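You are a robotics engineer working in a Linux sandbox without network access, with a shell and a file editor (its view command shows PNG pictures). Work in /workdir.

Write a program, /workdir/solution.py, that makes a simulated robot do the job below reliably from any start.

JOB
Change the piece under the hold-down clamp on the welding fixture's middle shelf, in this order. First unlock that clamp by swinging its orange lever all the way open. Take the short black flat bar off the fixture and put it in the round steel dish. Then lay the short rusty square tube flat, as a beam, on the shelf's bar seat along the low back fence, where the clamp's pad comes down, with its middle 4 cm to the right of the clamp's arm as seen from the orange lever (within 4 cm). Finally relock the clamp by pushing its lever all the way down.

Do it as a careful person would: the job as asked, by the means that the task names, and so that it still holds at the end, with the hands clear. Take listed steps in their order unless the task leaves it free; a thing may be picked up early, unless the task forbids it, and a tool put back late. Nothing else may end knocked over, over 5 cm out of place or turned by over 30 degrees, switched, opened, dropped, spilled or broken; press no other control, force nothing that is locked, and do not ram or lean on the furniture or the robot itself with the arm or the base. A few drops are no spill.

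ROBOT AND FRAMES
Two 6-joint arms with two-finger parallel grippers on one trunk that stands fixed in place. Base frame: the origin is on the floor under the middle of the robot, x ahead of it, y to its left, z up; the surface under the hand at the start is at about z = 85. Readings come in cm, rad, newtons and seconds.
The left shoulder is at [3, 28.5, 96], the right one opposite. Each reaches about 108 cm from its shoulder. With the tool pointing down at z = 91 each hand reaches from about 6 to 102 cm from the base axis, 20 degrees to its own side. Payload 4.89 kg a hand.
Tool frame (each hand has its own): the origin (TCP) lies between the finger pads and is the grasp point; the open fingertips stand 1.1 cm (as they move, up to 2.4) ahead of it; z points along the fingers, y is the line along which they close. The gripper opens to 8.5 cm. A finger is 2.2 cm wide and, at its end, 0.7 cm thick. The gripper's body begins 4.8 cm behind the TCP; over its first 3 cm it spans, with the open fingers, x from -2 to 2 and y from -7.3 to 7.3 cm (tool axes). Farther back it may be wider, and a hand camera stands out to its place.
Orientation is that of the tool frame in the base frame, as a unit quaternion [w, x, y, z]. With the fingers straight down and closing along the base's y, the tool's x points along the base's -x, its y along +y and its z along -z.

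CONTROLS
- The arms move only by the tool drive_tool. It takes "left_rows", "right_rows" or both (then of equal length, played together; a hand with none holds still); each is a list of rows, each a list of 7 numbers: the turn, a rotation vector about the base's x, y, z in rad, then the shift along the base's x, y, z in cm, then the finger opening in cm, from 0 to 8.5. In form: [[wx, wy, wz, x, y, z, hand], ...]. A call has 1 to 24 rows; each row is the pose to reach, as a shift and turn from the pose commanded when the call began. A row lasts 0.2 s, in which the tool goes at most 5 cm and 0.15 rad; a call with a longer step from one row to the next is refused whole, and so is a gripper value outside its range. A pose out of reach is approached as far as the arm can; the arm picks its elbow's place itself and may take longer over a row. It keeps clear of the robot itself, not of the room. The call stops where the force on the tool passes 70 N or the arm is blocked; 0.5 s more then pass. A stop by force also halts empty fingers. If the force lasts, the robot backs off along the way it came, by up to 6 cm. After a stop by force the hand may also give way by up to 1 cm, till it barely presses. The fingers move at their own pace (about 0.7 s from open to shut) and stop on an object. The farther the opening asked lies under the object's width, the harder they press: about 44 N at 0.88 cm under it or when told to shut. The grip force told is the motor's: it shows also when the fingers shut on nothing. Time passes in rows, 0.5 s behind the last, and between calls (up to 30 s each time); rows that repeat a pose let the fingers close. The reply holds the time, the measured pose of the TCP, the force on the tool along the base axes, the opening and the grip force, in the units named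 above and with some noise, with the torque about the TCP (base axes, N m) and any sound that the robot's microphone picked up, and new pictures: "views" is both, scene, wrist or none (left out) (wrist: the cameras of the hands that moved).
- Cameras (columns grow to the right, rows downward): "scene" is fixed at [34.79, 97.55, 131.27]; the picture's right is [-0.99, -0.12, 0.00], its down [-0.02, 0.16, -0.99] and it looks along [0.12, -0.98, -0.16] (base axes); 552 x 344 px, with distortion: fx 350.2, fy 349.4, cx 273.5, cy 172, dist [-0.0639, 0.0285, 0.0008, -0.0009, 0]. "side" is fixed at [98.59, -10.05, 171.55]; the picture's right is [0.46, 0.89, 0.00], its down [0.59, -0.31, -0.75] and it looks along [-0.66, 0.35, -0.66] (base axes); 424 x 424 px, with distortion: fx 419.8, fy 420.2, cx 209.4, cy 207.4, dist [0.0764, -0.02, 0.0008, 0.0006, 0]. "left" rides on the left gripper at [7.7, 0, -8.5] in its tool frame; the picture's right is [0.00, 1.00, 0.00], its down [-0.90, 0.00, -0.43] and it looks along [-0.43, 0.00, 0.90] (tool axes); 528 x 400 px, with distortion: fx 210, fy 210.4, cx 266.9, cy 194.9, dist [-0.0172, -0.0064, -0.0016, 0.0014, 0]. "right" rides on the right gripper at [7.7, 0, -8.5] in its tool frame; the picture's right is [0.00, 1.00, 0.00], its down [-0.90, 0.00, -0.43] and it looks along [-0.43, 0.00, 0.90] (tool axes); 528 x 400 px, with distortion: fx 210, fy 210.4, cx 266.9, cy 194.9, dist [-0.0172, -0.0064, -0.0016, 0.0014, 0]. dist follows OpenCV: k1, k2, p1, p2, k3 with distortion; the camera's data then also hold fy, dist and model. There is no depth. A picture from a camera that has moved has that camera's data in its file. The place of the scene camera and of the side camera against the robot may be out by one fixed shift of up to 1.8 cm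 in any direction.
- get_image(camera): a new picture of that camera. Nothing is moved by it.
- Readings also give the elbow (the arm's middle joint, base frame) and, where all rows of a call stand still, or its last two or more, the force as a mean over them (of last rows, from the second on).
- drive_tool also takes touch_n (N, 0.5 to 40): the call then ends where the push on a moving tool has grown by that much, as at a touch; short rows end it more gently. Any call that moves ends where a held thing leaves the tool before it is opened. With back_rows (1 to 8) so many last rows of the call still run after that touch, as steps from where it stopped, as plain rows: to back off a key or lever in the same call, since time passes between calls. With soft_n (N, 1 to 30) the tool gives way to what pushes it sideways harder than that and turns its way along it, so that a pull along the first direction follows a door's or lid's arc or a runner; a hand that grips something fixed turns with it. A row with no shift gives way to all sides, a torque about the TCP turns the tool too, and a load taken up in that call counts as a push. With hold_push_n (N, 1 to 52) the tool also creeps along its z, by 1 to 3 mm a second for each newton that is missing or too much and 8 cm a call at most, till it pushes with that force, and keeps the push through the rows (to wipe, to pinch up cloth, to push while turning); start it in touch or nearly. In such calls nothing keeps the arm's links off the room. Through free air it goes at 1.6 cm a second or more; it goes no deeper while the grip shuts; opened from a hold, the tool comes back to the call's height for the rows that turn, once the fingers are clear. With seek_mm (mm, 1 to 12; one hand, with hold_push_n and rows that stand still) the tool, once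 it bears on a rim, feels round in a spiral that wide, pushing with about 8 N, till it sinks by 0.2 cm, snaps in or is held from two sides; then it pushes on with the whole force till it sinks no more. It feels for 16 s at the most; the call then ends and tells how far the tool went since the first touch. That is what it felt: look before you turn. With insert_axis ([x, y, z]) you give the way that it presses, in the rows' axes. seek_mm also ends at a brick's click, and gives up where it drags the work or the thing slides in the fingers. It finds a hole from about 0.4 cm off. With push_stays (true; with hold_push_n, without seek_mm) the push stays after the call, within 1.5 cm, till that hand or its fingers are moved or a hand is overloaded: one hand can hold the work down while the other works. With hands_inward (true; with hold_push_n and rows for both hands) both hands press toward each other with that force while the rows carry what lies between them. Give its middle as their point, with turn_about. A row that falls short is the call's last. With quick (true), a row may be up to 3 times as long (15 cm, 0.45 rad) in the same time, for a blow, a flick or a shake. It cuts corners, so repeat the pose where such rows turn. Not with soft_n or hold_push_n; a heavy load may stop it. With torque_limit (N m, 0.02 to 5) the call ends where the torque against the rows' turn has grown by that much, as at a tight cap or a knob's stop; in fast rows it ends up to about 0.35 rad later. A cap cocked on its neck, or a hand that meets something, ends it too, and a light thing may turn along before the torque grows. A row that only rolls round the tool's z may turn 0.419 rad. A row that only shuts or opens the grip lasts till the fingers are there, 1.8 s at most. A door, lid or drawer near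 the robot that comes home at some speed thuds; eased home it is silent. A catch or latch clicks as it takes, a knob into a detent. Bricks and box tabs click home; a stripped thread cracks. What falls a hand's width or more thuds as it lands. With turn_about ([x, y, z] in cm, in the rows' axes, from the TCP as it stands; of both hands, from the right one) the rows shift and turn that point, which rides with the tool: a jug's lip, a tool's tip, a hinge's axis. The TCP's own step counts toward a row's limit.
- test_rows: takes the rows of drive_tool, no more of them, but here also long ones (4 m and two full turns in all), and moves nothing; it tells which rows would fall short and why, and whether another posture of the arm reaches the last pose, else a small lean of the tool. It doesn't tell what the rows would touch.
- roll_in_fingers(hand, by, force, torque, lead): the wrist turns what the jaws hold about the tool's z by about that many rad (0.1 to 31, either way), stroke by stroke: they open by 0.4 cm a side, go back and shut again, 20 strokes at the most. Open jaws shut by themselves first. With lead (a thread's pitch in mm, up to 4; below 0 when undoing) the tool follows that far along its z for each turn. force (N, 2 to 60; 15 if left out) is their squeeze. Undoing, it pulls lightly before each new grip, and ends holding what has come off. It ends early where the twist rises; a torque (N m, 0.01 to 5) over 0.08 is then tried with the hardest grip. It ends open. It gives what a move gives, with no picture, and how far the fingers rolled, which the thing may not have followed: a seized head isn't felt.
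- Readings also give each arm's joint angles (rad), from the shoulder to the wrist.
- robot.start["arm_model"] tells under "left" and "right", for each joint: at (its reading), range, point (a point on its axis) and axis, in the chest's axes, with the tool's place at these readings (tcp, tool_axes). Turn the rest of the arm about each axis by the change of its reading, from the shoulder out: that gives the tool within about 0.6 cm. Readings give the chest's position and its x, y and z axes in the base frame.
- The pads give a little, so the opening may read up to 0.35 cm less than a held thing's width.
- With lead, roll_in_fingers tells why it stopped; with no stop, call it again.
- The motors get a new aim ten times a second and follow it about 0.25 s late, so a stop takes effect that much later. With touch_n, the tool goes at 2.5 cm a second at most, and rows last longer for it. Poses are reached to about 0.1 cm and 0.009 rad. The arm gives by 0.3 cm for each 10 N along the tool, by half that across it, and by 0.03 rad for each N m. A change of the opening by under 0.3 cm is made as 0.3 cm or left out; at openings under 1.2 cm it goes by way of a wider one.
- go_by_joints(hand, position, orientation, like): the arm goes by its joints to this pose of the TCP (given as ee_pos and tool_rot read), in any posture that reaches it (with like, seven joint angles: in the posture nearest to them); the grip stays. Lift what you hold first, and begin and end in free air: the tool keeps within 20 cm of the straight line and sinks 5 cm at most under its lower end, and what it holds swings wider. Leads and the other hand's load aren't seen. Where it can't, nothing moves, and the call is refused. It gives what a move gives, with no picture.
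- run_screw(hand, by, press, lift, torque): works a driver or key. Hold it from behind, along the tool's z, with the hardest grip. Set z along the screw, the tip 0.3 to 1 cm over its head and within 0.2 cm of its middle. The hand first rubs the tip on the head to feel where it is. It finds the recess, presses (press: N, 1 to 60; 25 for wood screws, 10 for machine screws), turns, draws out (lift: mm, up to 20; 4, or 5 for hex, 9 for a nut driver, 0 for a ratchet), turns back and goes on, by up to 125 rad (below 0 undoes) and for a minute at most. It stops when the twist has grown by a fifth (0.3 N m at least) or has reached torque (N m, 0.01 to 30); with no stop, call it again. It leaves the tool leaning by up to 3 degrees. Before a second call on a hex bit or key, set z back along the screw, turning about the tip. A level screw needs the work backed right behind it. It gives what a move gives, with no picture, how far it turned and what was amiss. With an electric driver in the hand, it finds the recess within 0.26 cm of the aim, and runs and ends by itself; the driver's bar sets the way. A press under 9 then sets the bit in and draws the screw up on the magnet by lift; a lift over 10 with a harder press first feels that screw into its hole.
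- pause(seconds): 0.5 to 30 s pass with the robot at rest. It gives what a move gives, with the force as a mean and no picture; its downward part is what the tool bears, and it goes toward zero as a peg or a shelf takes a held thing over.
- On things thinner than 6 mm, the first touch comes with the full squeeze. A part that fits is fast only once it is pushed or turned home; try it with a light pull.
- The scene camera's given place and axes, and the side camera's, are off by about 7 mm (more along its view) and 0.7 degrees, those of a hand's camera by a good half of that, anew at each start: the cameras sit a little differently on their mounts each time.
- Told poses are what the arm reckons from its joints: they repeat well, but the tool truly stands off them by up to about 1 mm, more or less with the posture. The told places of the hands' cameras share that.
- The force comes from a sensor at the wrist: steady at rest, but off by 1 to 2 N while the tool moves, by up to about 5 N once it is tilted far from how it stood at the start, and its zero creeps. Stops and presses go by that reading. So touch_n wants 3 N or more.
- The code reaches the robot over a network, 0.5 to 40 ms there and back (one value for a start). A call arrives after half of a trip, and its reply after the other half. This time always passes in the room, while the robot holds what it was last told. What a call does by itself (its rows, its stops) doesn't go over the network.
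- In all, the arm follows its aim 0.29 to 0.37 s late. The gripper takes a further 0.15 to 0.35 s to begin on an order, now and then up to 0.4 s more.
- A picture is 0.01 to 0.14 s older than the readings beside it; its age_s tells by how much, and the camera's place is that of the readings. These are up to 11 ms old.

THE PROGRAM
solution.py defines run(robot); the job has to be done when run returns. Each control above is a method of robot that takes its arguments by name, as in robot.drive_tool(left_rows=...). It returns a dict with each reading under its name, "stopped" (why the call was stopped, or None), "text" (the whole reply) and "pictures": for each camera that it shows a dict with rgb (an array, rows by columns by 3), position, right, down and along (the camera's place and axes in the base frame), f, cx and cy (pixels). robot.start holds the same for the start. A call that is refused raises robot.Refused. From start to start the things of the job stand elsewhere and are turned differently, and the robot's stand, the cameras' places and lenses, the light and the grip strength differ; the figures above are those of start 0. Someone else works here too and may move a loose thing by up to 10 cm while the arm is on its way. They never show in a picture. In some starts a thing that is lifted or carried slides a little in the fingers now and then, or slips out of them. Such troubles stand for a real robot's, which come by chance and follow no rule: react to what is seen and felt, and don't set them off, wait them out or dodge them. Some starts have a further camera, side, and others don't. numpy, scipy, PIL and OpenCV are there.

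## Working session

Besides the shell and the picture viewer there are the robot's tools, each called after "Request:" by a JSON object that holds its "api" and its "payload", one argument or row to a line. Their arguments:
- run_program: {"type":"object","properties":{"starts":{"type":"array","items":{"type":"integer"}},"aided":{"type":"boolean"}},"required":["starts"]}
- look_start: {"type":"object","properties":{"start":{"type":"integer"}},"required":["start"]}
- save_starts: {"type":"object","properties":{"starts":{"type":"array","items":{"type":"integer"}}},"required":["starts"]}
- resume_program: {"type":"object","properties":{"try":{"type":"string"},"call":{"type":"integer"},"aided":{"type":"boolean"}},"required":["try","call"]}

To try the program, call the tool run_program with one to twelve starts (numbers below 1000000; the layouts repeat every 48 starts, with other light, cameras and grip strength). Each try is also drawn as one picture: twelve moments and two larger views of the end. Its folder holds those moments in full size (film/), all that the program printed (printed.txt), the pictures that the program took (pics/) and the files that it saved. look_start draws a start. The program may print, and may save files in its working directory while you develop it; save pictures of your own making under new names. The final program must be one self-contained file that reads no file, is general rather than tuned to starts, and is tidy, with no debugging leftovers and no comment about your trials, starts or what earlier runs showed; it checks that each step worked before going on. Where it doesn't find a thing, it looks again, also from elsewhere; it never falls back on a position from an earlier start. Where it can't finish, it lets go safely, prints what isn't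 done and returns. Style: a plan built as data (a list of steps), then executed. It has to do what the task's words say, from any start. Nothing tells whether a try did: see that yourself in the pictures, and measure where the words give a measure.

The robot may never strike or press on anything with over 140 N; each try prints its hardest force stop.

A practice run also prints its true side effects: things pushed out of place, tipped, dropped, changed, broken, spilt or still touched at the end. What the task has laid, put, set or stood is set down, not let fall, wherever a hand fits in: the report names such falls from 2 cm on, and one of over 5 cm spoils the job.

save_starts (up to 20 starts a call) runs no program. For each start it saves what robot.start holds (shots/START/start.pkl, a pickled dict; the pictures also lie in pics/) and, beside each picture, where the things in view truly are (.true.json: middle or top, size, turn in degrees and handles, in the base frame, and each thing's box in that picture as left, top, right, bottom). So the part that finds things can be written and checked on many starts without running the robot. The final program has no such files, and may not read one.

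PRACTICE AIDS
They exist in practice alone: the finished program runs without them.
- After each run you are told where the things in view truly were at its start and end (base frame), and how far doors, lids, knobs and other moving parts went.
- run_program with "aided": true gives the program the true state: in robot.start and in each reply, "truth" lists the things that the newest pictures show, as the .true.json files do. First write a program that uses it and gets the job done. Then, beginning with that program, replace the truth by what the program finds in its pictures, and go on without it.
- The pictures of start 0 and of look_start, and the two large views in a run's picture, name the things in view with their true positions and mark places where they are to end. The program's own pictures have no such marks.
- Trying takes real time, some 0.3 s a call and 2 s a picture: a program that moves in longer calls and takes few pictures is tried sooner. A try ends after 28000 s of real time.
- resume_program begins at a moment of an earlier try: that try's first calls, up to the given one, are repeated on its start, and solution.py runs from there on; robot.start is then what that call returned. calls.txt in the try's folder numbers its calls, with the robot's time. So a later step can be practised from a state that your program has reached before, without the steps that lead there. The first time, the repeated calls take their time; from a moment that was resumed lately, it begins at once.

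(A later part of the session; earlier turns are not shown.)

```bash
cd /workdir && cat dev/parts/f_job.py dev/parts/z_log.py dev/parts/z_check.py dev/parts/z_drop.py dev/drop.sh dev/lg.sh dev/var.py dev/t24.py
```

```text
# ------------------------------------------------------------------ the job

class Cell:
    """The robot at the fixture, and what it can do there."""

    def __init__(self, robot):
        self.room = Room([Arm(robot, "left"), Arm(robot, "right")])
        self.eyes, self.planner = Eyes(robot, self.room), Planner(self.room)

    # ---- the lever

    def lever_grip(self, angle, tilt):
        return (self.room.clamp @ turn("y", angle) @ shift(-10.5, 0, HANDLE_MIDDLE[2])
                @ turn("y", -tilt) @ DOWN @ shift(z=-0.3))

    def choose_lever_grip(self):
        """The arm, and the hand's tilt against the lever, that leave most room all through the swing."""
        options = []
        for (extra, arm), tilt in itertools.product(enumerate(self.room.arms), range(48, 91, 6)):
            ends = [self.lever_grip(angle, tilt) @ shift(z=-7) for angle in (LEVER_SHUT, LEVER_OPEN)]
            arc = [self.lever_grip(angle, tilt) for angle in np.linspace(LEVER_SHUT - 5, LEVER_OPEN + 5, 9)]
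            free = self.room.free_along(arm, ends[:1] + arc + ends[1:], opening=4.0, boxes=FIXTURE_BOXES)
            if free > BODY_SPACE:
                options.append((10 * extra + 0.05 * abs(tilt - 60) - min(free, 2.0), tilt, arm))
        if not options:
            raise Trouble("the lever is out of reach")
        _, tilt, arm = min(options, key=lambda option: option[0])
        return arm, tilt

    def swing_lever(self, goal):
        """Grips the orange handle and takes it round its pivot until it bears on its stop."""
        room = self.room
        start, (arm, tilt) = room.lever, self.choose_lever_grip()
        onward = 1 if goal == LEVER_OPEN else -1

        def arc(first, last):
            return lambda shares: np.array([self.lever_grip(first + share * (last - first), tilt)
                                            for share in shares])

        arm.opening = 4.0
        room.travel(arm, self.lever_grip(start, tilt) @ shift(z=-7))
        room.lever = None
        try:
            if arm.feel(self.lever_grip(start, tilt)):
                raise Trouble("the hand touched something on its way to the lever")
            arm.set_fingers(0.0)
            if abs(arm.width - HANDLE_SIZE[1]) > 0.5:
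                raise Trouble("the fingers did not close on the lever")
            near = goal - 4 * onward
            if (near - start) * onward > 0 and arm.feel_along(arc(start, near), 40.0, 0.5):
                raise Trouble("the lever is too stiff to go on")
            arm.feel_along(arc(near, goal + 6 * onward), 12.0, 0.1)
        finally:
            arm.set_fingers(4.0)
            arm.feel(arm.aim @ shift(z=-7), 15.0)

    def lever_is(self, goal):
        return (self.eyes.lever_angle() if self.room.lever is None else self.room.lever) == goal

    # ---- the pieces

    def take(self, piece, move):
        """Closes the fingers on a piece; returns the piece as last seen."""
        room, arm, hold = self.room, move.arm, move.hold
        way = self.planner.way_in(piece.pose @ hold.grip, loaded=False)
        arm.opening = hold.width + TAKING_GAP
        room.travel(arm, way[0])
        if way[0][2, 2] < -0.5:
            seen = self.eyes.note(piece, find_piece([arm.look()], piece, room, reach=6))
            if seen is None or gap(seen.pose, piece.pose)[0] > 1.0 or gap(seen.pose, piece.pose)[1] > 8:
                raise Trouble(f"the {piece.name} is not where it was")
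            piece, way = seen, self.planner.way_in(seen.pose @ hold.grip, loaded=False)
            arm.glide(way[0])
        try:
            if any(arm.feel(pose) for pose in way[1:]):
                raise Trouble(f"the hand touched something on its way to the {piece.name}")
            arm.set_fingers(0.0)
            if not hold.width - 0.45 < arm.width < hold.width + 0.3:
                raise Trouble(f"the fingers did not close squarely on the {piece.name}")
        except Trouble:
            self.let_go(arm, hold.width + TAKING_GAP, way[-1])
            raise
        return piece

    def let_go(self, arm, opening, tool):
        """Opens the fingers and draws the empty hand out from its place at a piece."""
        arm.load = None
        arm.set_fingers(opening)
        for pose in self.planner.way_in(tool, loaded=False)[-2::-1]:
            arm.feel(pose, 15.0)

    def push(self, piece, push):
        """Pushes a piece along the shelf with the shut fingers."""
        arm, (above, behind, pushed, backed_off, clear) = push
        arm.opening = 0.0
        self.room.travel(arm, above)
        if arm.feel(behind):
            arm.feel(above, 15.0)
            raise Trouble(f"the hand touched something on its way to the {piece.name}")
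        arm.feel(pushed, 15.0, 0.3)
        way = (arm.pose - behind)[:3, 3]
        moved = way * (1 - PUSH_RUN_UP / max(np.linalg.norm(way), PUSH_RUN_UP))
        self.eyes.note(piece, piece._replace(pose=shift(*moved) @ piece.pose))
        short = shift(*(arm.pose - pushed)[:3, 3])
        for pose in (backed_off, clear):
            arm.feel(short @ pose, 15.0)

    def drag(self, piece, drag):
        """Bears lightly on a piece with the shut fingers and slides it over what it lies on."""
        arm, (above, on, dragged, clear) = drag
        arm.opening = 0.0
        self.room.travel(arm, above)
        if arm.feel(shift(z=1.2) @ on) or not arm.feel(shift(z=-0.7) @ on, 5.0, 0.12):
            arm.feel(above, 15.0)
            raise Trouble(f"the fingers did not come to bear on the {piece.name}")
        arm.play([shift(z=-0.15) @ arm.aim] * 3)
        start = arm.aim
        arm.feel(shift(*(dragged - on)[:3, 3]) @ start, 15.0)
        self.eyes.note(piece, piece._replace(pose=shift(*(arm.aim - start)[:2, 3]) @ piece.pose))
        arm.feel(shift(*(clear - dragged)[:3, 3]) @ arm.aim, 25.0)
        self.planner.doubt += 0.2

    def lift(self, piece, move):
        arm = move.arm
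        piece = self.take(piece, move)
        self.eyes.note(piece, None)
        arm.load = piece._replace(pose=np.linalg.inv(move.hold.grip))
        self.draw_out(arm, piece.pose @ move.hold.grip)

    def draw_out(self, arm, tool):
        """Takes the hand out from a piece's place: with the piece, or straight back if that has slipped."""
        name = arm.load.name
        caught = self.still_holds(arm) and any(arm.feel(pose, 25.0)
                                               for pose in self.planner.way_in(tool, loaded=True)[-2::-1])
        if not self.still_holds(arm):
            arm.feel(arm.aim @ shift(z=-5), 15.0)
            raise Trouble(f"the {name} has to be taken again")
        if caught:
            raise Trouble(f"the {name} caught on something")

    def set_down(self, move):
        """Carries the piece in the hand to its spot and lowers it until it is borne."""
        room, planner, arm, spot = self.room, self.planner, move.arm, move.spot
        name = arm.load.name
        room.travel(arm, planner.way_in(spot @ np.linalg.inv(arm.load.pose), loaded=True)[0])
        view = arm.look()
        arm.load = fit_held(view, arm.load)
        if not room.on_shelf(spot):
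            before, room.dish = room.dish, find_dish([view], room) if room.in_dish(spot) else room.dish
            if room.dish is None or gap(before, room.dish)[0] > 1.0:
                raise Trouble("the dish is not where it was")
            spot = room.dish @ relative(before, spot)
        tool = spot @ np.linalg.inv(arm.load.pose)
        way = planner.way_in(tool, loaded=True)
        arm.glide(way[0])
        aside = room.clamp[:3, 0] * (-0.6 if room.on_shelf(spot) else 0.0)
        try:
            if any(arm.feel(pose) for pose in way[1:-1]):
                raise Trouble(f"the {name} touched something on its way down")
            if not any(arm.feel(shift(*aside + (0, 0, z)) @ tool, 5.0, 0.12) for z in (0.5, -2.2)):
                raise Trouble(f"nothing bears the {name} where it should lie")
            if arm.pose[2, 3] > tool[2, 3] + 1.2:
                raise Trouble(f"the {name} came to bear too high up")
            if room.on_shelf(spot):
                arm.glide(shift(z=0.15) @ arm.aim)
                arm.feel(shift(*-1.7 * aside) @ arm.aim, 5.0, 0.1)
                arm.glide(shift(*0.15 * aside - (0, 0, 0.1)) @ arm.aim)
        except Trouble:
            self.draw_out(arm, tool)
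            raise
        self.eyes.note(arm.load, arm.load._replace(pose=arm.pose @ arm.load.pose))
        self.let_go(arm, move.hold.width + LEAVING_GAP, arm.aim)

    def still_holds(self, arm):
        if arm.load is not None:
            arm.play([arm.aim] * 3)
            if arm.width < self.planner.hold_of(arm.load).width - 0.6:
                print(f"The {arm.load.name} slipped out of the {arm.side} hand.")
                arm.load = None
        return arm.load is not None

    def bring(self, piece, spots_for, push_for):
        """Makes the next move that takes a piece toward its goal: a push, a carry or a drag."""
        planner = self.planner
        for arm in self.room.arms:
            if self.still_holds(arm):
                held, hold = arm.load._replace(pose=arm.pose @ arm.load.pose), planner.hold_of(arm.load)
                move = (planner.best_spot(arm, held, hold, spots_for(held), arm.pose)
                        or planner.best_spot(arm, held, hold, planner.table_spots(held), arm.pose))
                if move is None:
                    raise Trouble(f"there is no place to set the {held.name} down")
                return self.set_down(move)
        piece = self.room.pieces[piece.name]
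        spots = spots_for(piece)
        move = planner.best_move(piece, spots)
        distance = push_for(piece, move) if self.room.on_shelf(piece.pose) else 0.0
        push = abs(distance) > 0.5 and planner.best_push(piece, np.clip(distance, -6, 6))
        if push:
            return self.push(piece, push)
        move = move or planner.best_relay(piece, spots)
        if move:
            self.lift(piece, move)
            return self.set_down(move)
        drag = planner.best_drag(piece)
        if drag is None:
            raise Trouble(f"no hand can get at the {piece.name} where it lies")
        return self.drag(piece, drag)

    def holding(self):
        return any([self.still_holds(arm) for arm in self.room.arms])

    # ---- the bar

    def bring_bar(self):
        if self.room.dish is None:
            self.eyes.locate_dish()

        def over_the_edge(bar, move):
            """A bar that no hand can get at is pushed until its end stands out over the shelf."""
            return 0.0 if move else min(SHELF_RIGHT + 1.55 - self.room.local(bar.pose)[1, 3], 0.0)

        self.bring(BAR, self.planner.dish_spots, over_the_edge)

    def bar_in_dish(self):
        return not self.holding() and self.room.in_dish(self.eyes.locate(BAR).pose)

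    # ---- the tube

    def seat_error(self, tube):
        """How far the tube is from its place along the fence; None unless it lies flat along it."""
        error = relative(self.planner.seat(TUBE), tube.pose)
        return error[0, 3] if max(np.abs(error[1:3, 3])) < 0.6 and abs(error[0, 0]) > np.cos(np.radians(5)) else None

    def bring_tube(self):
        def along_the_fence(tube, move):
            error = self.seat_error(tube)
            if error is not None:
                return -error - PUSH_SLACK * np.sign(error)
            return 0.0 if move else min(SHELF_RIGHT + 1.55 - self.room.local(tube.pose)[1, 3], 0.0)

        self.bring(TUBE, self.planner.seat_spots, along_the_fence)

    def tube_seated(self):
        error = None if self.holding() else self.seat_error(self.eyes.locate(TUBE))
        return error is not None and abs(error) < 0.9

    # ---- the end

    def withdraw(self):
        for arm in self.room.arms:
            self.room.travel(arm, arm.home)

    def withdrawn(self):
        return all(gap(arm.pose, arm.home)[0] < 2 for arm in self.room.arms)

    def give_up(self):
        """Sets down whatever is held and takes the hands away, as far as that can be done."""
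        for arm in self.room.arms:
            for _ in range(3):
                try:
                    if self.still_holds(arm):
                        self.bring(arm.load, self.planner.table_spots, None)
                    self.room.travel(arm, arm.home)
                    break
                except Trouble as trouble:
                    print(f"While withdrawing: {trouble}.")


Step = namedtuple("Step", "what act done tries")

PLAN = [
    Step("find the fixture", lambda cell: cell.eyes.find_fixture(), lambda cell: cell.eyes.measured, 3),
    Step("unlock the middle clamp", lambda cell: cell.swing_lever(LEVER_OPEN),
         lambda cell: cell.lever_is(LEVER_OPEN), 4),
    Step("put the flat bar in the dish", Cell.bring_bar, Cell.bar_in_dish, 14),
    Step("lay the tube on the bar seat", Cell.bring_tube, Cell.tube_seated, 14),
    Step("relock the middle clamp", lambda cell: cell.swing_lever(LEVER_SHUT),
         lambda cell: cell.lever_is(LEVER_SHUT), 4),
    Step("take the hands away", Cell.withdraw, Cell.withdrawn, 2),
]


def carry_out(cell, step):
    """Checks whether the step is done, and acts while it is not and tries are left."""
    cell.planner.doubt = 0.0
    for left in range(step.tries, -1, -1):
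        try:
            if step.done(cell):
                return True
            if left:
                step.act(cell)
        except Trouble as trouble:
            print(f"Trying to {step.what}: {trouble}.")
            cell.planner.doubt += 0.4
    return False


def run(robot):
    cell = Cell(robot)
    for index, step in enumerate(PLAN):
        if not carry_out(cell, step):
            cell.give_up()
            print("Not done: " + "; ".join(left.what for left in PLAN[index:]) + ".")
            return
        print(f"Done: {step.what}.")


# ================= DEV LOGGING
import pickle as _pk, time as _tm
np.set_printoptions(precision=2, suppress=True, linewidth=200)
import builtins as _bi
def _log(*a):
    with open("log.txt", "a") as f: _bi.print(*a, file=f)
def print(*a):
    _log(*a)
    if not str(a[0]).startswith("Done"): _bi.print(*a)
_T = {}; _VIEWS = []; _ROOM = []; _N = [0]
_NAMES = {"flat bar": "flat bar", "square tube": "rusty tube end"}
class _Spy:
    def __init__(s, robot): s._r = robot; s.last = {}
    def __getattr__(s, k):
        v = getattr(s._r, k)
        if k not in ("drive_tool", "get_image", "pause"): return v
        def f(**kw):
            r = v(**kw); _N[0] += 1; s.reply = r
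            if k == "get_image":
                s.last = {t["name"]: t for t in r.get("truth", [])}; _T.update(s.last)
            else:
                side = "left" if "left_rows" in kw else "right"; s.clock = r["clock"]
                snd = [l for l in r["text"].splitlines() if "sound" in l.lower() or "heard" in l.lower()]
                if r["stopped"] or snd: _log(f"      [{_N[0]}] stop:", (r["stopped"] or "").split(";")[0].replace("the force on the tool changed by as much as was asked", "touch"), snd, "F", r[side + "_ft_force"], "at", _loc(shift(*r[side + "_ee_pos"])))
            return r
        return f
def _loc(p): return _ROOM[0].local(p)[:3, 3] if _ROOM[0].clamp is not None else p[:3, 3]
def _wrap(cls, name, after):
    old = getattr(cls, name)
    def new(self, *a, **k):
        r = old(self, *a, **k); after(self, r, *a, **k); return r
    setattr(cls, name, new)
def _st(a): return f"[{_N[0]}] {a.side} at {_loc(a.pose)} err {a.pose[:3,3]-a.aim[:3,3]} F {a.force} w {a.width}"
_wrap(Arm, "feel_along", lambda a, r, *x, **k: _log("    feel", r, _st(a)))
_wrap(Arm, "set_fingers", lambda a, r, o: _log("    fingers", round(o, 2), _st(a), "ff", a.robot.reply[a.side + "_finger_force"]))
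_wrap(Room, "travel", lambda s, r, a, t: _log("    travel", _st(a), "z", a.pose[:3, 2], "clk", a.robot.clock))
def _look(a, v):
    v.truth = dict(a.robot.last); v.call = _N[0]
    _VIEWS.append(dict(call=_N[0], side=a.side, pic={k: x for k, x in a.robot.reply["pictures"][a.side].items()}, tool=v.tool, opening=a.width,
                       load=None if a.load is None else tuple(a.load), truth=v.truth, known=dict(_T), lever=_ROOM[0].lever))
    _pk.dump(_VIEWS[-1], open(f"view_{_N[0]:03d}.pkl", "wb"))
    _log(f"    look [{_N[0]}]")
_wrap(Arm, "look", _look)
def _mv(s, r, piece, *a, **k):
    if r: _log("   PLAN", piece.name, r.arm.side, "grip", r.hold.grip[:3, 3], "z", r.hold.grip[:3, 2], "spot", _loc(r.spot))
_wrap(Planner, "best_relay", _mv)
def _pu(s, r, piece, d):
    _log("    PUSH", piece.name, _loc(piece.pose), round(d, 2), r and (r.arm.side, "z", r.way[0][:3, 2], "x", r.way[0][:3, 0]))
_wrap(Planner, "best_push", _pu)
_wrap(Planner, "best_drag", lambda s, r, piece: _log("    DRAG", piece.name, _loc(piece.pose), r and (r.arm.side, "on", _loc(r.way[1]), "by", (r.way[2] - r.way[1])[:3, 3], "z", r.way[0][:3, 2], "x", r.way[0][:3, 0])))
def _ro(s, r, a, t):
    if r is not None and len(r) > 2: _log("    route", np.round(np.array(r)[:, :3] - (s.clamp[:3, 3] if s.clamp is not None else 0)).astype(int).tolist())
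_wrap(Room, "route", _ro)
for _n in ("lift",):
    def _mk(n, old):
        def new(self, piece, move):
            _log("   ", n.upper(), piece.name, _loc(piece.pose), move.arm.side, "grip", move.hold.grip[:3, 3], "z", move.hold.grip[:3, 2], "spot", _loc(move.spot))
            return old(self, piece, move)
        return new
    setattr(Cell, _n, _mk(_n, getattr(Cell, _n)))
_wrap(Cell, "__init__", lambda s, r, robot: _ROOM.append(s.room))
_run = run
def run(robot):
    spy = _Spy(robot); t = _tm.process_time()
    _run(spy)
    print("clock", spy.clock, "calls", _N[0], "cpu", round(_tm.process_time() - t, 1))


# ================= DEV CHECK
def _tr(views, name):
    for v in views[::-1]:
        if name in getattr(v, "truth", {}): return v.truth[name]
def _chk(name, after):
    old = globals()[name]
    def new(*a, **k):
        r = old(*a, **k)
        try: after(r, *a, **k)
        except Exception as e: _log("    checkfail", name, repr(e))
        return r
    globals()[name] = new
def _piv(): return np.array(_T["middle clamp lever"]["pivot"]) if "middle clamp lever" in _T else np.full(3, np.nan)
_chk("spot_clamp", lambda r, v: _log("  V spot", None if r is None else r[:3, 3] - _piv()))
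_chk("fit_clamp", lambda r, v, c: _log("  V clamp", None if r is None else (r[:3, 3] - _piv(), round(heading(r), 2)), np.array(DEBUG["clamp"])))
_chk("fit_lever", lambda r, v, c: _log("  V lever", r, np.array(DEBUG["lever"]), "true", (_tr(v, "middle clamp lever") or {}).get("now")))
def _cd(r, v, room):
    t = _tr(v, "steel parts dish"); e = None if r is None or t is None else r[:2, 3] - t["centre"][:2]
    _log("  V dish", "BAD" if t and (e is None or np.hypot(*e) > .4) else "", None if r is None else _loc(r), "err", e, np.array([s for p, s in DEBUG["dish"]]))
_chk("find_dish", _cd)
def _cp(r, v, piece, room, reach=None):
    t = _tr(v, _NAMES[piece.name]); e = None; F = DEBUG["piece"]
    if r is not None and t is not None:
        d = relative(shift(*t["centre"]) @ turn("z", t["yaw"]), r.pose); e = np.array([*d[:3, 3], (heading(d) + 90) % 180 - 90])
    _log("  V piece", "BAD" if t and (e is None or np.abs(e[:3]).max() > .4 or abs(e[3]) > 4) else "", piece.name, None if r is None else (_loc(r.pose), round(heading(r.pose))), "err", e,
         np.array([F[0][0]] + [s for s, p in F if gap(p, F[0][1])[0] > 1][:1]) if F else None, "true", t and (_loc(shift(*t["centre"])), t["yaw"], t["tilt"]))
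_chk("find_piece", _cp)
def _ch(r, v, load):
    t = _tr([v], _NAMES[load.name]); e = t and r.pose[:3, 3] - relative(v.tool, shift(*t["centre"]))[:3, 3]
    _log("  V held", "BAD" if t and np.abs(e).max() > .35 else "", load.name, "moved", (r.pose - load.pose)[:3, 3], round(gap(r.pose, load.pose)[1], 1), "err", e, np.array(DEBUG["held"]))
_chk("fit_held", _ch)


# ================= DEV DROP: lets the piece fall once at a chosen point of its carry
_DROP = dict(DROPSPEC)
_play0 = Arm.play
def _play(self, poses, **options):
    if self.load is None or self.load.name not in _DROP or _ROOM[0].clamp is None or self.width < 1: return _play0(self, poses, **options)
    if not isinstance(_DROP[self.load.name], float):
        lo, hi = _DROP[self.load.name]; g = np.random.default_rng(int(abs(self.robot.start["left_ee_pos"][0] * 1e4 + self.robot.start["right_ee_pos"][1] * 1e2)))
        _DROP[self.load.name] = float(g.uniform(lo, hi))
    way = np.cumsum(gap(np.array([self.aim] + list(poses[:-1])), np.array(poses))[0]); left = _DROP[self.load.name]
    if way[-1] < left:
        _DROP[self.load.name] = float(left - way[-1]); return _play0(self, poses, **options)
    k = int(np.argmax(way >= left)); del _DROP[self.load.name]
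    _play0(self, poses[:k + 1]); _log("    INJECT drop of", self.load.name, "at", _loc(self.pose @ self.load.pose))
    self.opening = self.width + 1.5; _play0(self, [self.aim] * 4); self.opening = 0.0; _play0(self, [self.aim] * 5); self.aim = self.pose
    return "the held thing left the tool"
Arm.play = _play
cd /workdir; sed "s/DROPSPEC/$1/" dev/parts/z_drop.py > dev/parts/z_x.py; python dev/build.py check z_x
grep -v "travel\|route\|look \[\|feel False\|fingers \|feel True" /workdir/runs/$1/log.txt | sed 's/array//g; s/np.float64//g; s/  */ /g; s/stopped in row //; s/ (left hand)//' | cut -c1-190
def setv(sl,sc,wc,faint,off=20):
    global FAINT_EDGE
    FAINT_EDGE=faint; old=View.__init__
    def new(self,*a):
        old(self,*a); L=np.log(self.rgb+off)
        M=np.float32([[1,1,1],[1,0,-1],[1,-2,1]]); M/=np.linalg.norm(M,axis=1,keepdims=True); X=L@M.T
        X=np.dstack([cv2.GaussianBlur(X[...,0],(0,0),sl),wc*cv2.GaussianBlur(X[...,1:],(0,0),sc)])
        self.slopes=np.dstack([np.gradient(X,axis=a) for a in (1,0)])
    View.__init__=new
"""benchmark single close views: python t24.py 'variant code' ..."""
import sys; sys.path.insert(0,'/workdir/dev')
from data import *
from multiprocessing import Pool
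N={'flat bar':'flat bar','square tube':'rusty tube end'}
def cases():
    f='/workdir/dev/cases.pkl'
    if os.path.exists(f): return pickle.load(open(f,'rb'))
    G={}; load_code(G); out=[]
    for d in runs('01[789]')+runs('02'):
        V,c=prepared(G,d); seen={}
        for v in V[5:]:
            for n,tn in N.items():
                t=v.truth.get(tn)
                if not t or (v.load and v.load.name==n): continue
                T=true_pose(G,t); dist=G['gap'](T,v.pose)[0]; P=G['BAR' if n=='flat bar' else 'TUBE']
                pix=v.project(G['corners'](P._replace(pose=T))); w=v if T[2,3]>100 else v.without(c,G['CLUTTER_BOXES'])
                if dist>34 or np.abs(v.project(T[:3,3])-[264,150]).max()>110 or v.sample(w.clear,pix[None]).mean()<.6 or v.r['lever']==0 and n=='flat bar': continue
                key=(n,*np.round(T[:3,3]/2))
                seen[key]=seen.get(key,0)+1
                if seen[key]<=2: out.append((d,v.r,v.arm.mount,v.arm.table_tone,c,n,T))
    pickle.dump(out,open(f,'wb')); return out
def job(a):
    var,k=a; G={}; load_code(G); exec(open('/workdir/dev/var.py').read(),G); exec(var,G); out=[]
    for d,r,mount,tone,c,n,T in C[k::2]:
        arm=FakeArm(r['side']); arm.pose=r['tool']; arm.width=r['opening']; arm.mount=mount; arm.table_tone=tone
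        v=G['View'](r['pic'],arm); room=G['Room']([]); room.clamp=c; room.dish=G['shift'](*r['known']['steel parts dish']['centre'][:2],85)
        P=G['BAR' if n=='flat bar' else 'TUBE']._replace(pose=T); F=G['sightings']([v],P,room,6)
        E=[perr(G,p,r['truth'][N[n]]) for s,p in F]; ok=[np.abs(e[:2]).max()<.9 and abs(e[3])<7 for e in E]
        tr=[(s,e) for (s,p),e,o in zip(F,E,ok) if o]; fa=[s for (s,p),e,o in zip(F,E,ok) if not o]; far=[s for (s,p),e in zip(F,E) if abs(e[1])>2.5 or abs(e[3])>25]
        out.append((d[-7:],r['call'],n,tr[0][0] if tr else 0,max(fa,default=0),max(far,default=0),tr[0][1] if tr else np.full(4,np.nan),T[2,3]))
    return out
C=cases()
if __name__=='__main__':
  print(len(C))
  with Pool(2) as p:
    for var in sys.argv[1:]:
        R=sum(p.map(job,[(open(var).read() if var.endswith('.py') else var,k) for k in (0,1)]),[])
        t,f,far=(np.array([r[i] for r in R]) for i in (3,4,5)); E=np.array([r[6] for r in R])
        print(var[:70],'\n  true',np.percentile(t,[0,5,15,50]),'far',np.percentile(far,[50,90,100]),'margin',np.percentile((t-f)/np.median(t),[0,5,15,50]),'err90',np.nanpercentile(np.abs(E),90,axis=0),flush=True)
        print('  worst',[(r[0],r[1],r[2][:4],round(float(r[3]),2),round(float(r[4]),2)) for r in sorted(R,key=lambda r:r[3]-r[4])[:4]])
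```

```bash
cd /workdir && cat dev/mock.py dev/parts/z_oracle.py dev/ed.py dev/t12.py dev/data.py
```

```text
"""Kinematic stand-in for the robot: tests planning and routing offline."""
import pickle,sys,time,os,io,contextlib,subprocess
import numpy as np
sys.path.insert(0,'/workdir/dev')
from summ import things
SRC=''.join(open(f'/workdir/dev/parts/{p}.py').read() for p in ['a_head','b_arm','c_view','d_moves','e_eyes','f_job','z_log','z_oracle'])
SRC=SRC.replace('_pk.dump(','(lambda *a:0)(').replace('open(f"view_{_N[0]:03d}.pkl", "wb")','0').replace('"log.txt"','_LOGF')
def trial(s,seed=None,kind=None):
    G={'_LOGF':f'/tmp/mock_{s}_{seed}.txt'}
    if os.path.exists(G['_LOGF']): os.remove(G['_LOGF'])
    exec(compile(SRC,'mocksrc','exec'),G); globals().update({k:G[k] for k in 'shift turn apply relative heading gap corners resting BAR TUBE Rotation Linkage box_distance piece_balls ball_distance'.split()})
    rng=np.random.default_rng([s,seed or 0])
    class M:
        class Refused(Exception): pass
        def __init__(m):
            m.start=pickle.load(open(f'/workdir/shots/{s}/start.pkl','rb')); T=things(s)
            m.C=shift(*T['middle clamp lever']['pivot']); m.lever=0.; m.dish=np.array(T['steel parts dish']['centre'],float); t=T['rusty tube end']
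            m.P={'flat bar':BAR._replace(pose=m.C@shift(9.1,-3.8,-6.2)@turn('z',90)),'rusty tube end':TUBE._replace(pose=shift(*t['centre'][:2],86.25)@turn('z',t['yaw']))}
            m.pose={};m.w={};m.held={};m.clock=0;m.ev=[];m.L={k:Linkage(m.start,k) for k in('left','right')}
            for k in m.L:
                w,x,y,z=m.start[k+'_tool_rot']; p=shift(*m.start[k+'_ee_pos']); p[:3,:3]=Rotation.from_quat([x,y,z,w]).as_matrix(); m.pose[k]=p; m.w[k]=8.5; m.held[k]=None
            m.todo=kind; m.slip_at=rng.uniform(0,1)
        def loc(m,p): return relative(m.C,p)
        def support(m,p):
            l=m.loc(p.pose)[:3,3]
            if l[2]>-9 and -5.5<l[0]<15 and -8.4<l[1]<6.2: return 112.3
            if np.hypot(*(p.pose[:2,3]-m.dish[:2]))<2: return 86.8
            return 86. if 1<l[0]<20 and -44<l[1]<48 else 85.
        def settle(m,n):
            p=m.P[n]; q=p._replace(pose=shift(*p.pose[:3,3])@turn('z',heading(p.pose))); m.P[n]=q._replace(pose=resting(q,q.pose,m.support(q)))
        def scatter(m,n):
            q=m.P[n]
            for _ in range(200):
                m.P[n]=q._replace(pose=shift(*rng.normal(0,2.5,2))@shift(*q.pose[:3,3])@turn('z',heading(q.pose)+rng.normal(0,35))); m.settle(n)
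                b=piece_balls(m.P[n]); l=apply(np.linalg.inv(m.C),b[:,:3])
                if (box_distance(l,G['FIXTURE_BOXES'][2:]+G['OPEN_CLAMP_BOXES'])>b[:,3]*.75).all() and l[:,0].mean()>-28 and (np.hypot(*(b[:,:2]-m.dish[:2]).T).min()>8.3 or b[0,2]>100): return
        def free(m,p,n):
            l=apply(np.linalg.inv(m.C),corners(p))
            if m.loc(p.pose)[2,3]>-9: return l[:,0].min()>3.4 and l[:,0].max()<11.85 and -7<l[:,1].mean()<5
            b=piece_balls(p)
            return l[:,0].max()<-0.5 and l[:,0].min()>-29 and np.hypot(*(b[:,:2]-m.dish[:2]).T).min()>9.2 and all(ball_distance(b[:,:3],piece_balls(o)).min()>2 for k,o in m.P.items() if k!=n)
        def nudge(m,what):
            for _ in range(300):
                a=rng.uniform(0,7); d=shift(*rng.uniform(3,10)*np.array([np.cos(a),np.sin(a)]))
                if what=='dish':
                    c=m.dish+d[:3,3]; l=c-m.C[:3,3]
                    if -23<l[0]<-7.7 and l[1]>-50 and np.hypot(*(piece_balls(m.P['rusty tube end'])[:,:2]-c[:2]).T).min()>9.2: m.dish=c; m.ev.append(f'dish->{np.round(l[:2])}'); return
                else:
                    p=m.P[what]; q=p._replace(pose=d@p.pose@turn('z',rng.uniform(-25,25)*(what!='flat bar' or .3)))
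                    if m.free(q,what): m.P[what]=q; m.ev.append(f'{what}->{np.round(m.loc(q.pose)[:2,3],1)} {heading(q.pose):.0f}'); return
        def reply(m,stop=None):
            r={'stopped':stop,'text':'','clock':m.clock}
            for k,p in m.pose.items():
                x,y,z,w=Rotation.from_matrix(p[:3,:3]).as_quat()
                r.update({k+'_ee_pos':p[:3,3].tolist(),k+'_tool_rot':[w,x,y,z],k+'_ft_force':[0,0,0],k+'_grip_width':m.w[k],k+'_finger_force':0})
            return r
        def get_image(m,camera):
            r={'pictures':{camera:m.start['pictures'][camera]},'truth':[{'name':'middle clamp lever','pivot':m.C[:3,3],'now':m.lever},{'name':'steel parts dish','centre':m.dish}]}
            for n,p in m.P.items():
                r['truth'].append({'name':n,'centre':p.pose[:3,3],'yaw':heading(p.pose),'tilt':0,'foot_top_z':0})
            return r
        def drive_tool(m,left_rows=None,right_rows=None,touch_n=None):
            k='left' if left_rows else 'right'; rows=np.array(left_rows or right_rows); p0=m.pose[k]; prev=p0
            if len(rows)>24: raise m.Refused('rows')
            for r in rows:
                p=shift(*p0[:3,3]+r[3:6]); p[:3,:3]=Rotation.from_rotvec(r[:3]).as_matrix()@p0[:3,:3]; m.clock+=.2
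                d,a=gap(prev,p)
                if d>5 or a>8.6: raise m.Refused(f'step {d} {a}')
                prev=p; back=m.L[k].posture(m.L[k].joints(p[None],-np.inf))[0][0]
                if not gap(back,p)[0]<0.3: m.ev.append('short'); continue
                h=m.held[k]; m.pose[k]=p
                if h=='lever':
                    l=m.loc(p)[:3,3]; a=np.degrees(np.arctan2(l[2],-l[0])+np.arctan2(2.7,10.7)); m.lever=float(np.clip(a,0,58))
                    if touch_n and not -2<a<60: return m.reply('touch')
                elif h:
                    n,rel=h; q=m.P[n]._replace(pose=p@rel); m.P[n]=q; c=corners(q)
                    if touch_n and (c[:,2].min()<m.support(q)-.08 or (m.support(q)>100 and c[:,0].max()>m.C[0,3]+11.9)): return m.reply('touch')
                    if not touch_n and m.todo=='slip '+n and rng.uniform()<.04 and m.loc(q.pose)[0,3]>-28:
                        m.todo=None; m.held[k]=None; m.w[k]=0; m.scatter(n); m.ev.append(f'slip {np.round(m.loc(m.P[n].pose)[:3,3])}'); return m.reply('left the tool')
                if not h and m.w[k]<.1 and touch_n:
                    on=getattr(m,'on',None)
                    if on and p[2,3]<on[1][2,3]+.1:
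                        m.P[on[0]]=m.P[on[0]]._replace(pose=shift(*(p-on[1])[:2,3])@on[2]); continue
                    if on: m.settle(on[0]); m.on=None; continue
                    if touch_n==5:
                        for n,q in m.P.items():
                            l=apply(relative(q.pose,p),[(x,y,2.4) for x in(-1.1,1.1) for y in(-.7,.7)])
                            if (abs(l)<q.size/2).all(1).any(): m.on=(n,p,q.pose); return m.reply('touch')
                        continue
                    for n,q in m.P.items():
                        l=apply(relative(q.pose,p),[(x,y,2.4) for x in(-1.1,1.1) for y in(-.7,.7)]); l=l[(abs(l[:,0])<6)&(abs(l[:,1:])<q.size[1:]/2+.9).all(1)]
                        if len(l):
                            x=l[abs(l[:,0]).argmin(),0]
                            if abs(x)<5: return m.reply('touch')
                            m.P[n]=q._replace(pose=q.pose@shift(x-6*np.sign(x)))
                if m.todo in m.P and not h and m.lever+(m.todo!='flat bar')*(m.loc(m.P['flat bar'].pose)[2,3]>-9)*-99>50 and np.linalg.norm(p[:3,3]-m.P[m.todo].pose[:3,3])<22: m.nudge(m.todo); m.todo=None
                if m.todo=='dish' and h and h!='lever' and np.linalg.norm(p[:3,3]-m.dish)<25: m.nudge('dish'); m.todo=None
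            o=rows[-1][6]; p=m.pose[k]
            if o>m.w[k]+.2:
                if m.held[k] and m.held[k]!='lever': m.settle(m.held[k][0])
                m.held[k]=None; m.w[k]=o
            elif o<m.w[k] and not m.held[k]:
                w0=m.w[k]; m.w[k]=o
                if o==0:
                    if np.linalg.norm((m.C@turn('y',m.lever)@shift(-10.5,0,-2.7))[:3,3]-p[:3,3])<1: m.held[k]='lever'; m.w[k]=1.16
                    for n,q in m.P.items():
                        g=np.stack(np.meshgrid(*[np.linspace(-a/2,a/2,int(a*4)) for a in q.size]),-1).reshape(-1,3); l=apply(relative(p,q.pose),g)
                        l=l[(abs(l[:,0])<1.1)&(l[:,2]<2.3)&(l[:,2]>-2)&(abs(l[:,1])<w0/2+.1)]
                        if len(l)>3: m.held[k]=(n,relative(p,q.pose)); m.w[k]=np.ptp(l[:,1])
            m.clock+=.5
            return m.reply()
    m=M(); t=time.time(); out=io.StringIO()
    with contextlib.redirect_stdout(out): G['run'](m)
    b=m.P['flat bar'].pose[:3,3]; l=m.loc(m.P['rusty tube end'].pose)[:3,3]
    ok=np.hypot(*(b-m.dish)[:2])<1.6 and np.linalg.norm(l-[10.5,-4,-5.55])<1 and m.lever<1 and 'Not done' not in out.getvalue()
    msgs=[x.split(': ',1)[-1] for x in out.getvalue().splitlines()]
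    from itertools import groupby
    return f"{'ok  ' if ok else 'FAIL'} {s} {seed} px{m.C[0,3]:.0f},{m.C[1,3]:.0f} {kind} {sorted(set(m.ev))} {[f'{len(list(g))}x {k}' for k,g in groupby(msgs[:-1])]} {msgs[-1]}"
KINDS=['flat bar','rusty tube end','dish','slip flat bar','slip rusty tube end']
def _one(a):
    try: return trial(*a)
    except Exception:
        import traceback; return f'CRASH {a} '+traceback.format_exc()
if __name__=='__main__':
    from multiprocessing import Pool
    kind=sys.argv[1]; seed=int(sys.argv[2]); S=[int(a) for a in sys.argv[3:]] or range(48)
    jobs=[(s,seed,None if kind=='none' else KINDS[(s+seed)%5] if kind=='any' else KINDS[int(kind)]) for s in S]
    with Pool(2) as p:
        for r in p.imap(_one,jobs): print(r,flush=True)


# ================= DEV ORACLE
def _seen(views, name):
    for v in views[::-1]:
        if name in getattr(v, "truth", {}): return v.truth[name]
def spot_clamp(views): return shift(*_T["middle clamp lever"]["pivot"]) if "middle clamp lever" in _T else None
def calibrate(views, clamp): return clamp
def fit_clamp(views, rough): return rough
def fit_lever(views, clamp):
    t = _seen(views, "middle clamp lever"); _log("    lever", t and t["now"])
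    if t is None: return None
    return LEVER_OPEN if t["now"] > 56 else LEVER_SHUT if t["now"] < 2 else t["now"]
def find_dish(views, room):
    t = _seen(views, "steel parts dish")
    return t and shift(*t["centre"][:2], TABLE_Z)
def sightings(views, piece, room, reach=None):
    r = find_piece(views, piece, room); return [(1, r.pose)] if r else []
def find_piece(views, piece, room, reach=None):
    guess = piece if reach else None
    t = _seen(views, _NAMES[piece.name]); _log("    true", piece.name, t and (_loc(shift(*t["centre"])), t["yaw"], t["tilt"]))
    if t is None: return None
    pose = shift(*t["centre"]) @ turn("z", t["yaw"])
    if piece.name == BAR.name and 70 < t["tilt"] < 110: pose = pose @ turn("x", 90)
    if guess is not None:
        pose = min((pose @ turn("z", e) @ turn("x", r) for e in (0, 180) for r in ((0, 180) if piece.name == BAR.name else (0, 90, 180, 270))), key=lambda p: gap(p, guess.pose)[1])
    low = corners(piece._replace(pose=pose))[:, 2].min()
    for z in (85.0, 112.3):
        if abs(low - z) < 0.08: pose = resting(piece, pose, z)
    return piece._replace(pose=pose)
def fit_held(view, load):
    t = _seen([view], _NAMES[load.name])
    if t is None: _log("    held: not seen"); return load
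    c = relative(view.tool, shift(*t["centre"]))[:3, 3]
    _log("    held", c, "nominal", load.pose[:3, 3], "yaw", t["yaw"], "tilt", t["tilt"], t["foot_top_z"])
    pose = load.pose.copy(); pose[[0, 2], 3] = c[[0, 2]]
    return load._replace(pose=pose)
def sub(f,a,b,n=1):
    p='/workdir/dev/parts/'+f+'.py'; s=open(p).read(); assert s.count(a)>=1,(f,a); open(p,'w').write(s.replace(a,b,n))
def cut(f,a,b,new):
    """replace from the start of a up to (not including) b"""
    p='/workdir/dev/parts/'+f+'.py'; s=open(p).read(); i=s.index(a); j=s.index(b,i+1) if b else len(s); open(p,'w').write(s[:i]+new+s[j:])
import sys,json,time; sys.path.insert(0,'/workdir/dev')
from data import *
from t5 import crop
G=globals(); load_code(G)
done=set(); ims=[]
for d in runs()[::-1]:
    V,c=prepared(G,d)
    if 0:
        e=fit_clamp(V[5:7],c@shift(.7,-.6)); print(d[14:],'clamp',(e-c)[:2,3],np.array(DEBUG['clamp']))
    done.add(d.split('_')[-1])
    for v in V:
        if v.load is None or d[14:17]<'012': continue
        t=v.truth.get({'flat bar':'flat bar','square tube':'rusty tube end'}[v.load.name])
        if t is None: continue
        f=fit_held(v,v.load); T=relative(v.tool,shift(*t['centre']))[:3,3]
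        print('  ',len(ims),v.load.name[:4],'true-nom',T-v.load.pose[:3,3],'fit-true',f.pose[:3,3]-T,'ang %.1f'%gap(f.pose,v.load.pose)[1],'tilt',t['tilt'],np.array(DEBUG['held']))
        im=bgr(v,1.6); draw_box(G,im,v,v.load.size,v.tool@f.pose,(0,255,0)); ims.append(im[40:380,170:370])
mont(ims[:24],8,'dev/m1.png',1,range(24))
import pickle,glob,sys,os,re,numpy as np,cv2
sys.path.insert(0,'/workdir/dev')
from mont import mont
np.set_printoptions(precision=2,suppress=True,linewidth=200)
def load_code(G,vision=True):
    for p in ['a_head','b_arm','c_view']+(['c_vision'] if vision else [])+['d_moves']:
        f=f'/workdir/dev/parts/{p}.py'; exec(compile(open(f).read(),f,'exec'),G)
def runs(pat='0'):
    return [d for d in sorted(glob.glob(f'/workdir/runs/{pat}*')) if glob.glob(d+'/view_*.pkl')]
def raw(d): return [pickle.load(open(f,'rb')) for f in sorted(glob.glob(d+'/view_*.pkl'))]
class FakeArm:
    def __init__(s,side): s.side=side; s.mount=np.eye(4); s.table_tone=np.array([4.5,.06])
def views(G,d):
    arms={k:FakeArm(k) for k in ('left','right')}; out=[]
    for r in raw(d):
        a=arms[r['side']]; a.pose=r['tool']; a.width=r['opening']; a.load=r['load'] and G['Piece'](*r['load'])
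        v=G['View'](r['pic'],a); v.r=r; v.truth=r['truth']; v.load=a.load; v.opening=a.width; out.append(v)
    return out
def bgr(v,gain=1.0): return np.ascontiguousarray((255*(v.rgb/255)**(1/gain))[...,::-1].astype(np.uint8))
def pivot(V):
    for v in V:
        if 'middle clamp lever' in v.r['known']: return np.array(v.r['known']['middle clamp lever']['pivot'])
def prepared(G,d):
    V=views(G,d); c=G['shift'](*pivot(V)); G['calibrate'](V[:5],c); return V,c
def true_pose(G,t): return G['shift'](*t['centre'])@G['turn']('z',t['yaw'])
def draw_box(G,im,v,size,pose,col):
    C=v.project(G['corners'](G['Piece']('',size,pose)))
    for i in range(8):
        for j in (1,2,4):
            if not i&j: cv2.line(im,tuple((C[i]*16).astype(int)),tuple((C[i+j]*16).astype(int)),col,1,cv2.LINE_AA,4)
def perr(G,pose,t):
    T=true_pose(G,t); e=G['relative'](T,pose); return np.array([*e[:3,3],(G['heading'](e)+90)%180-90])
```

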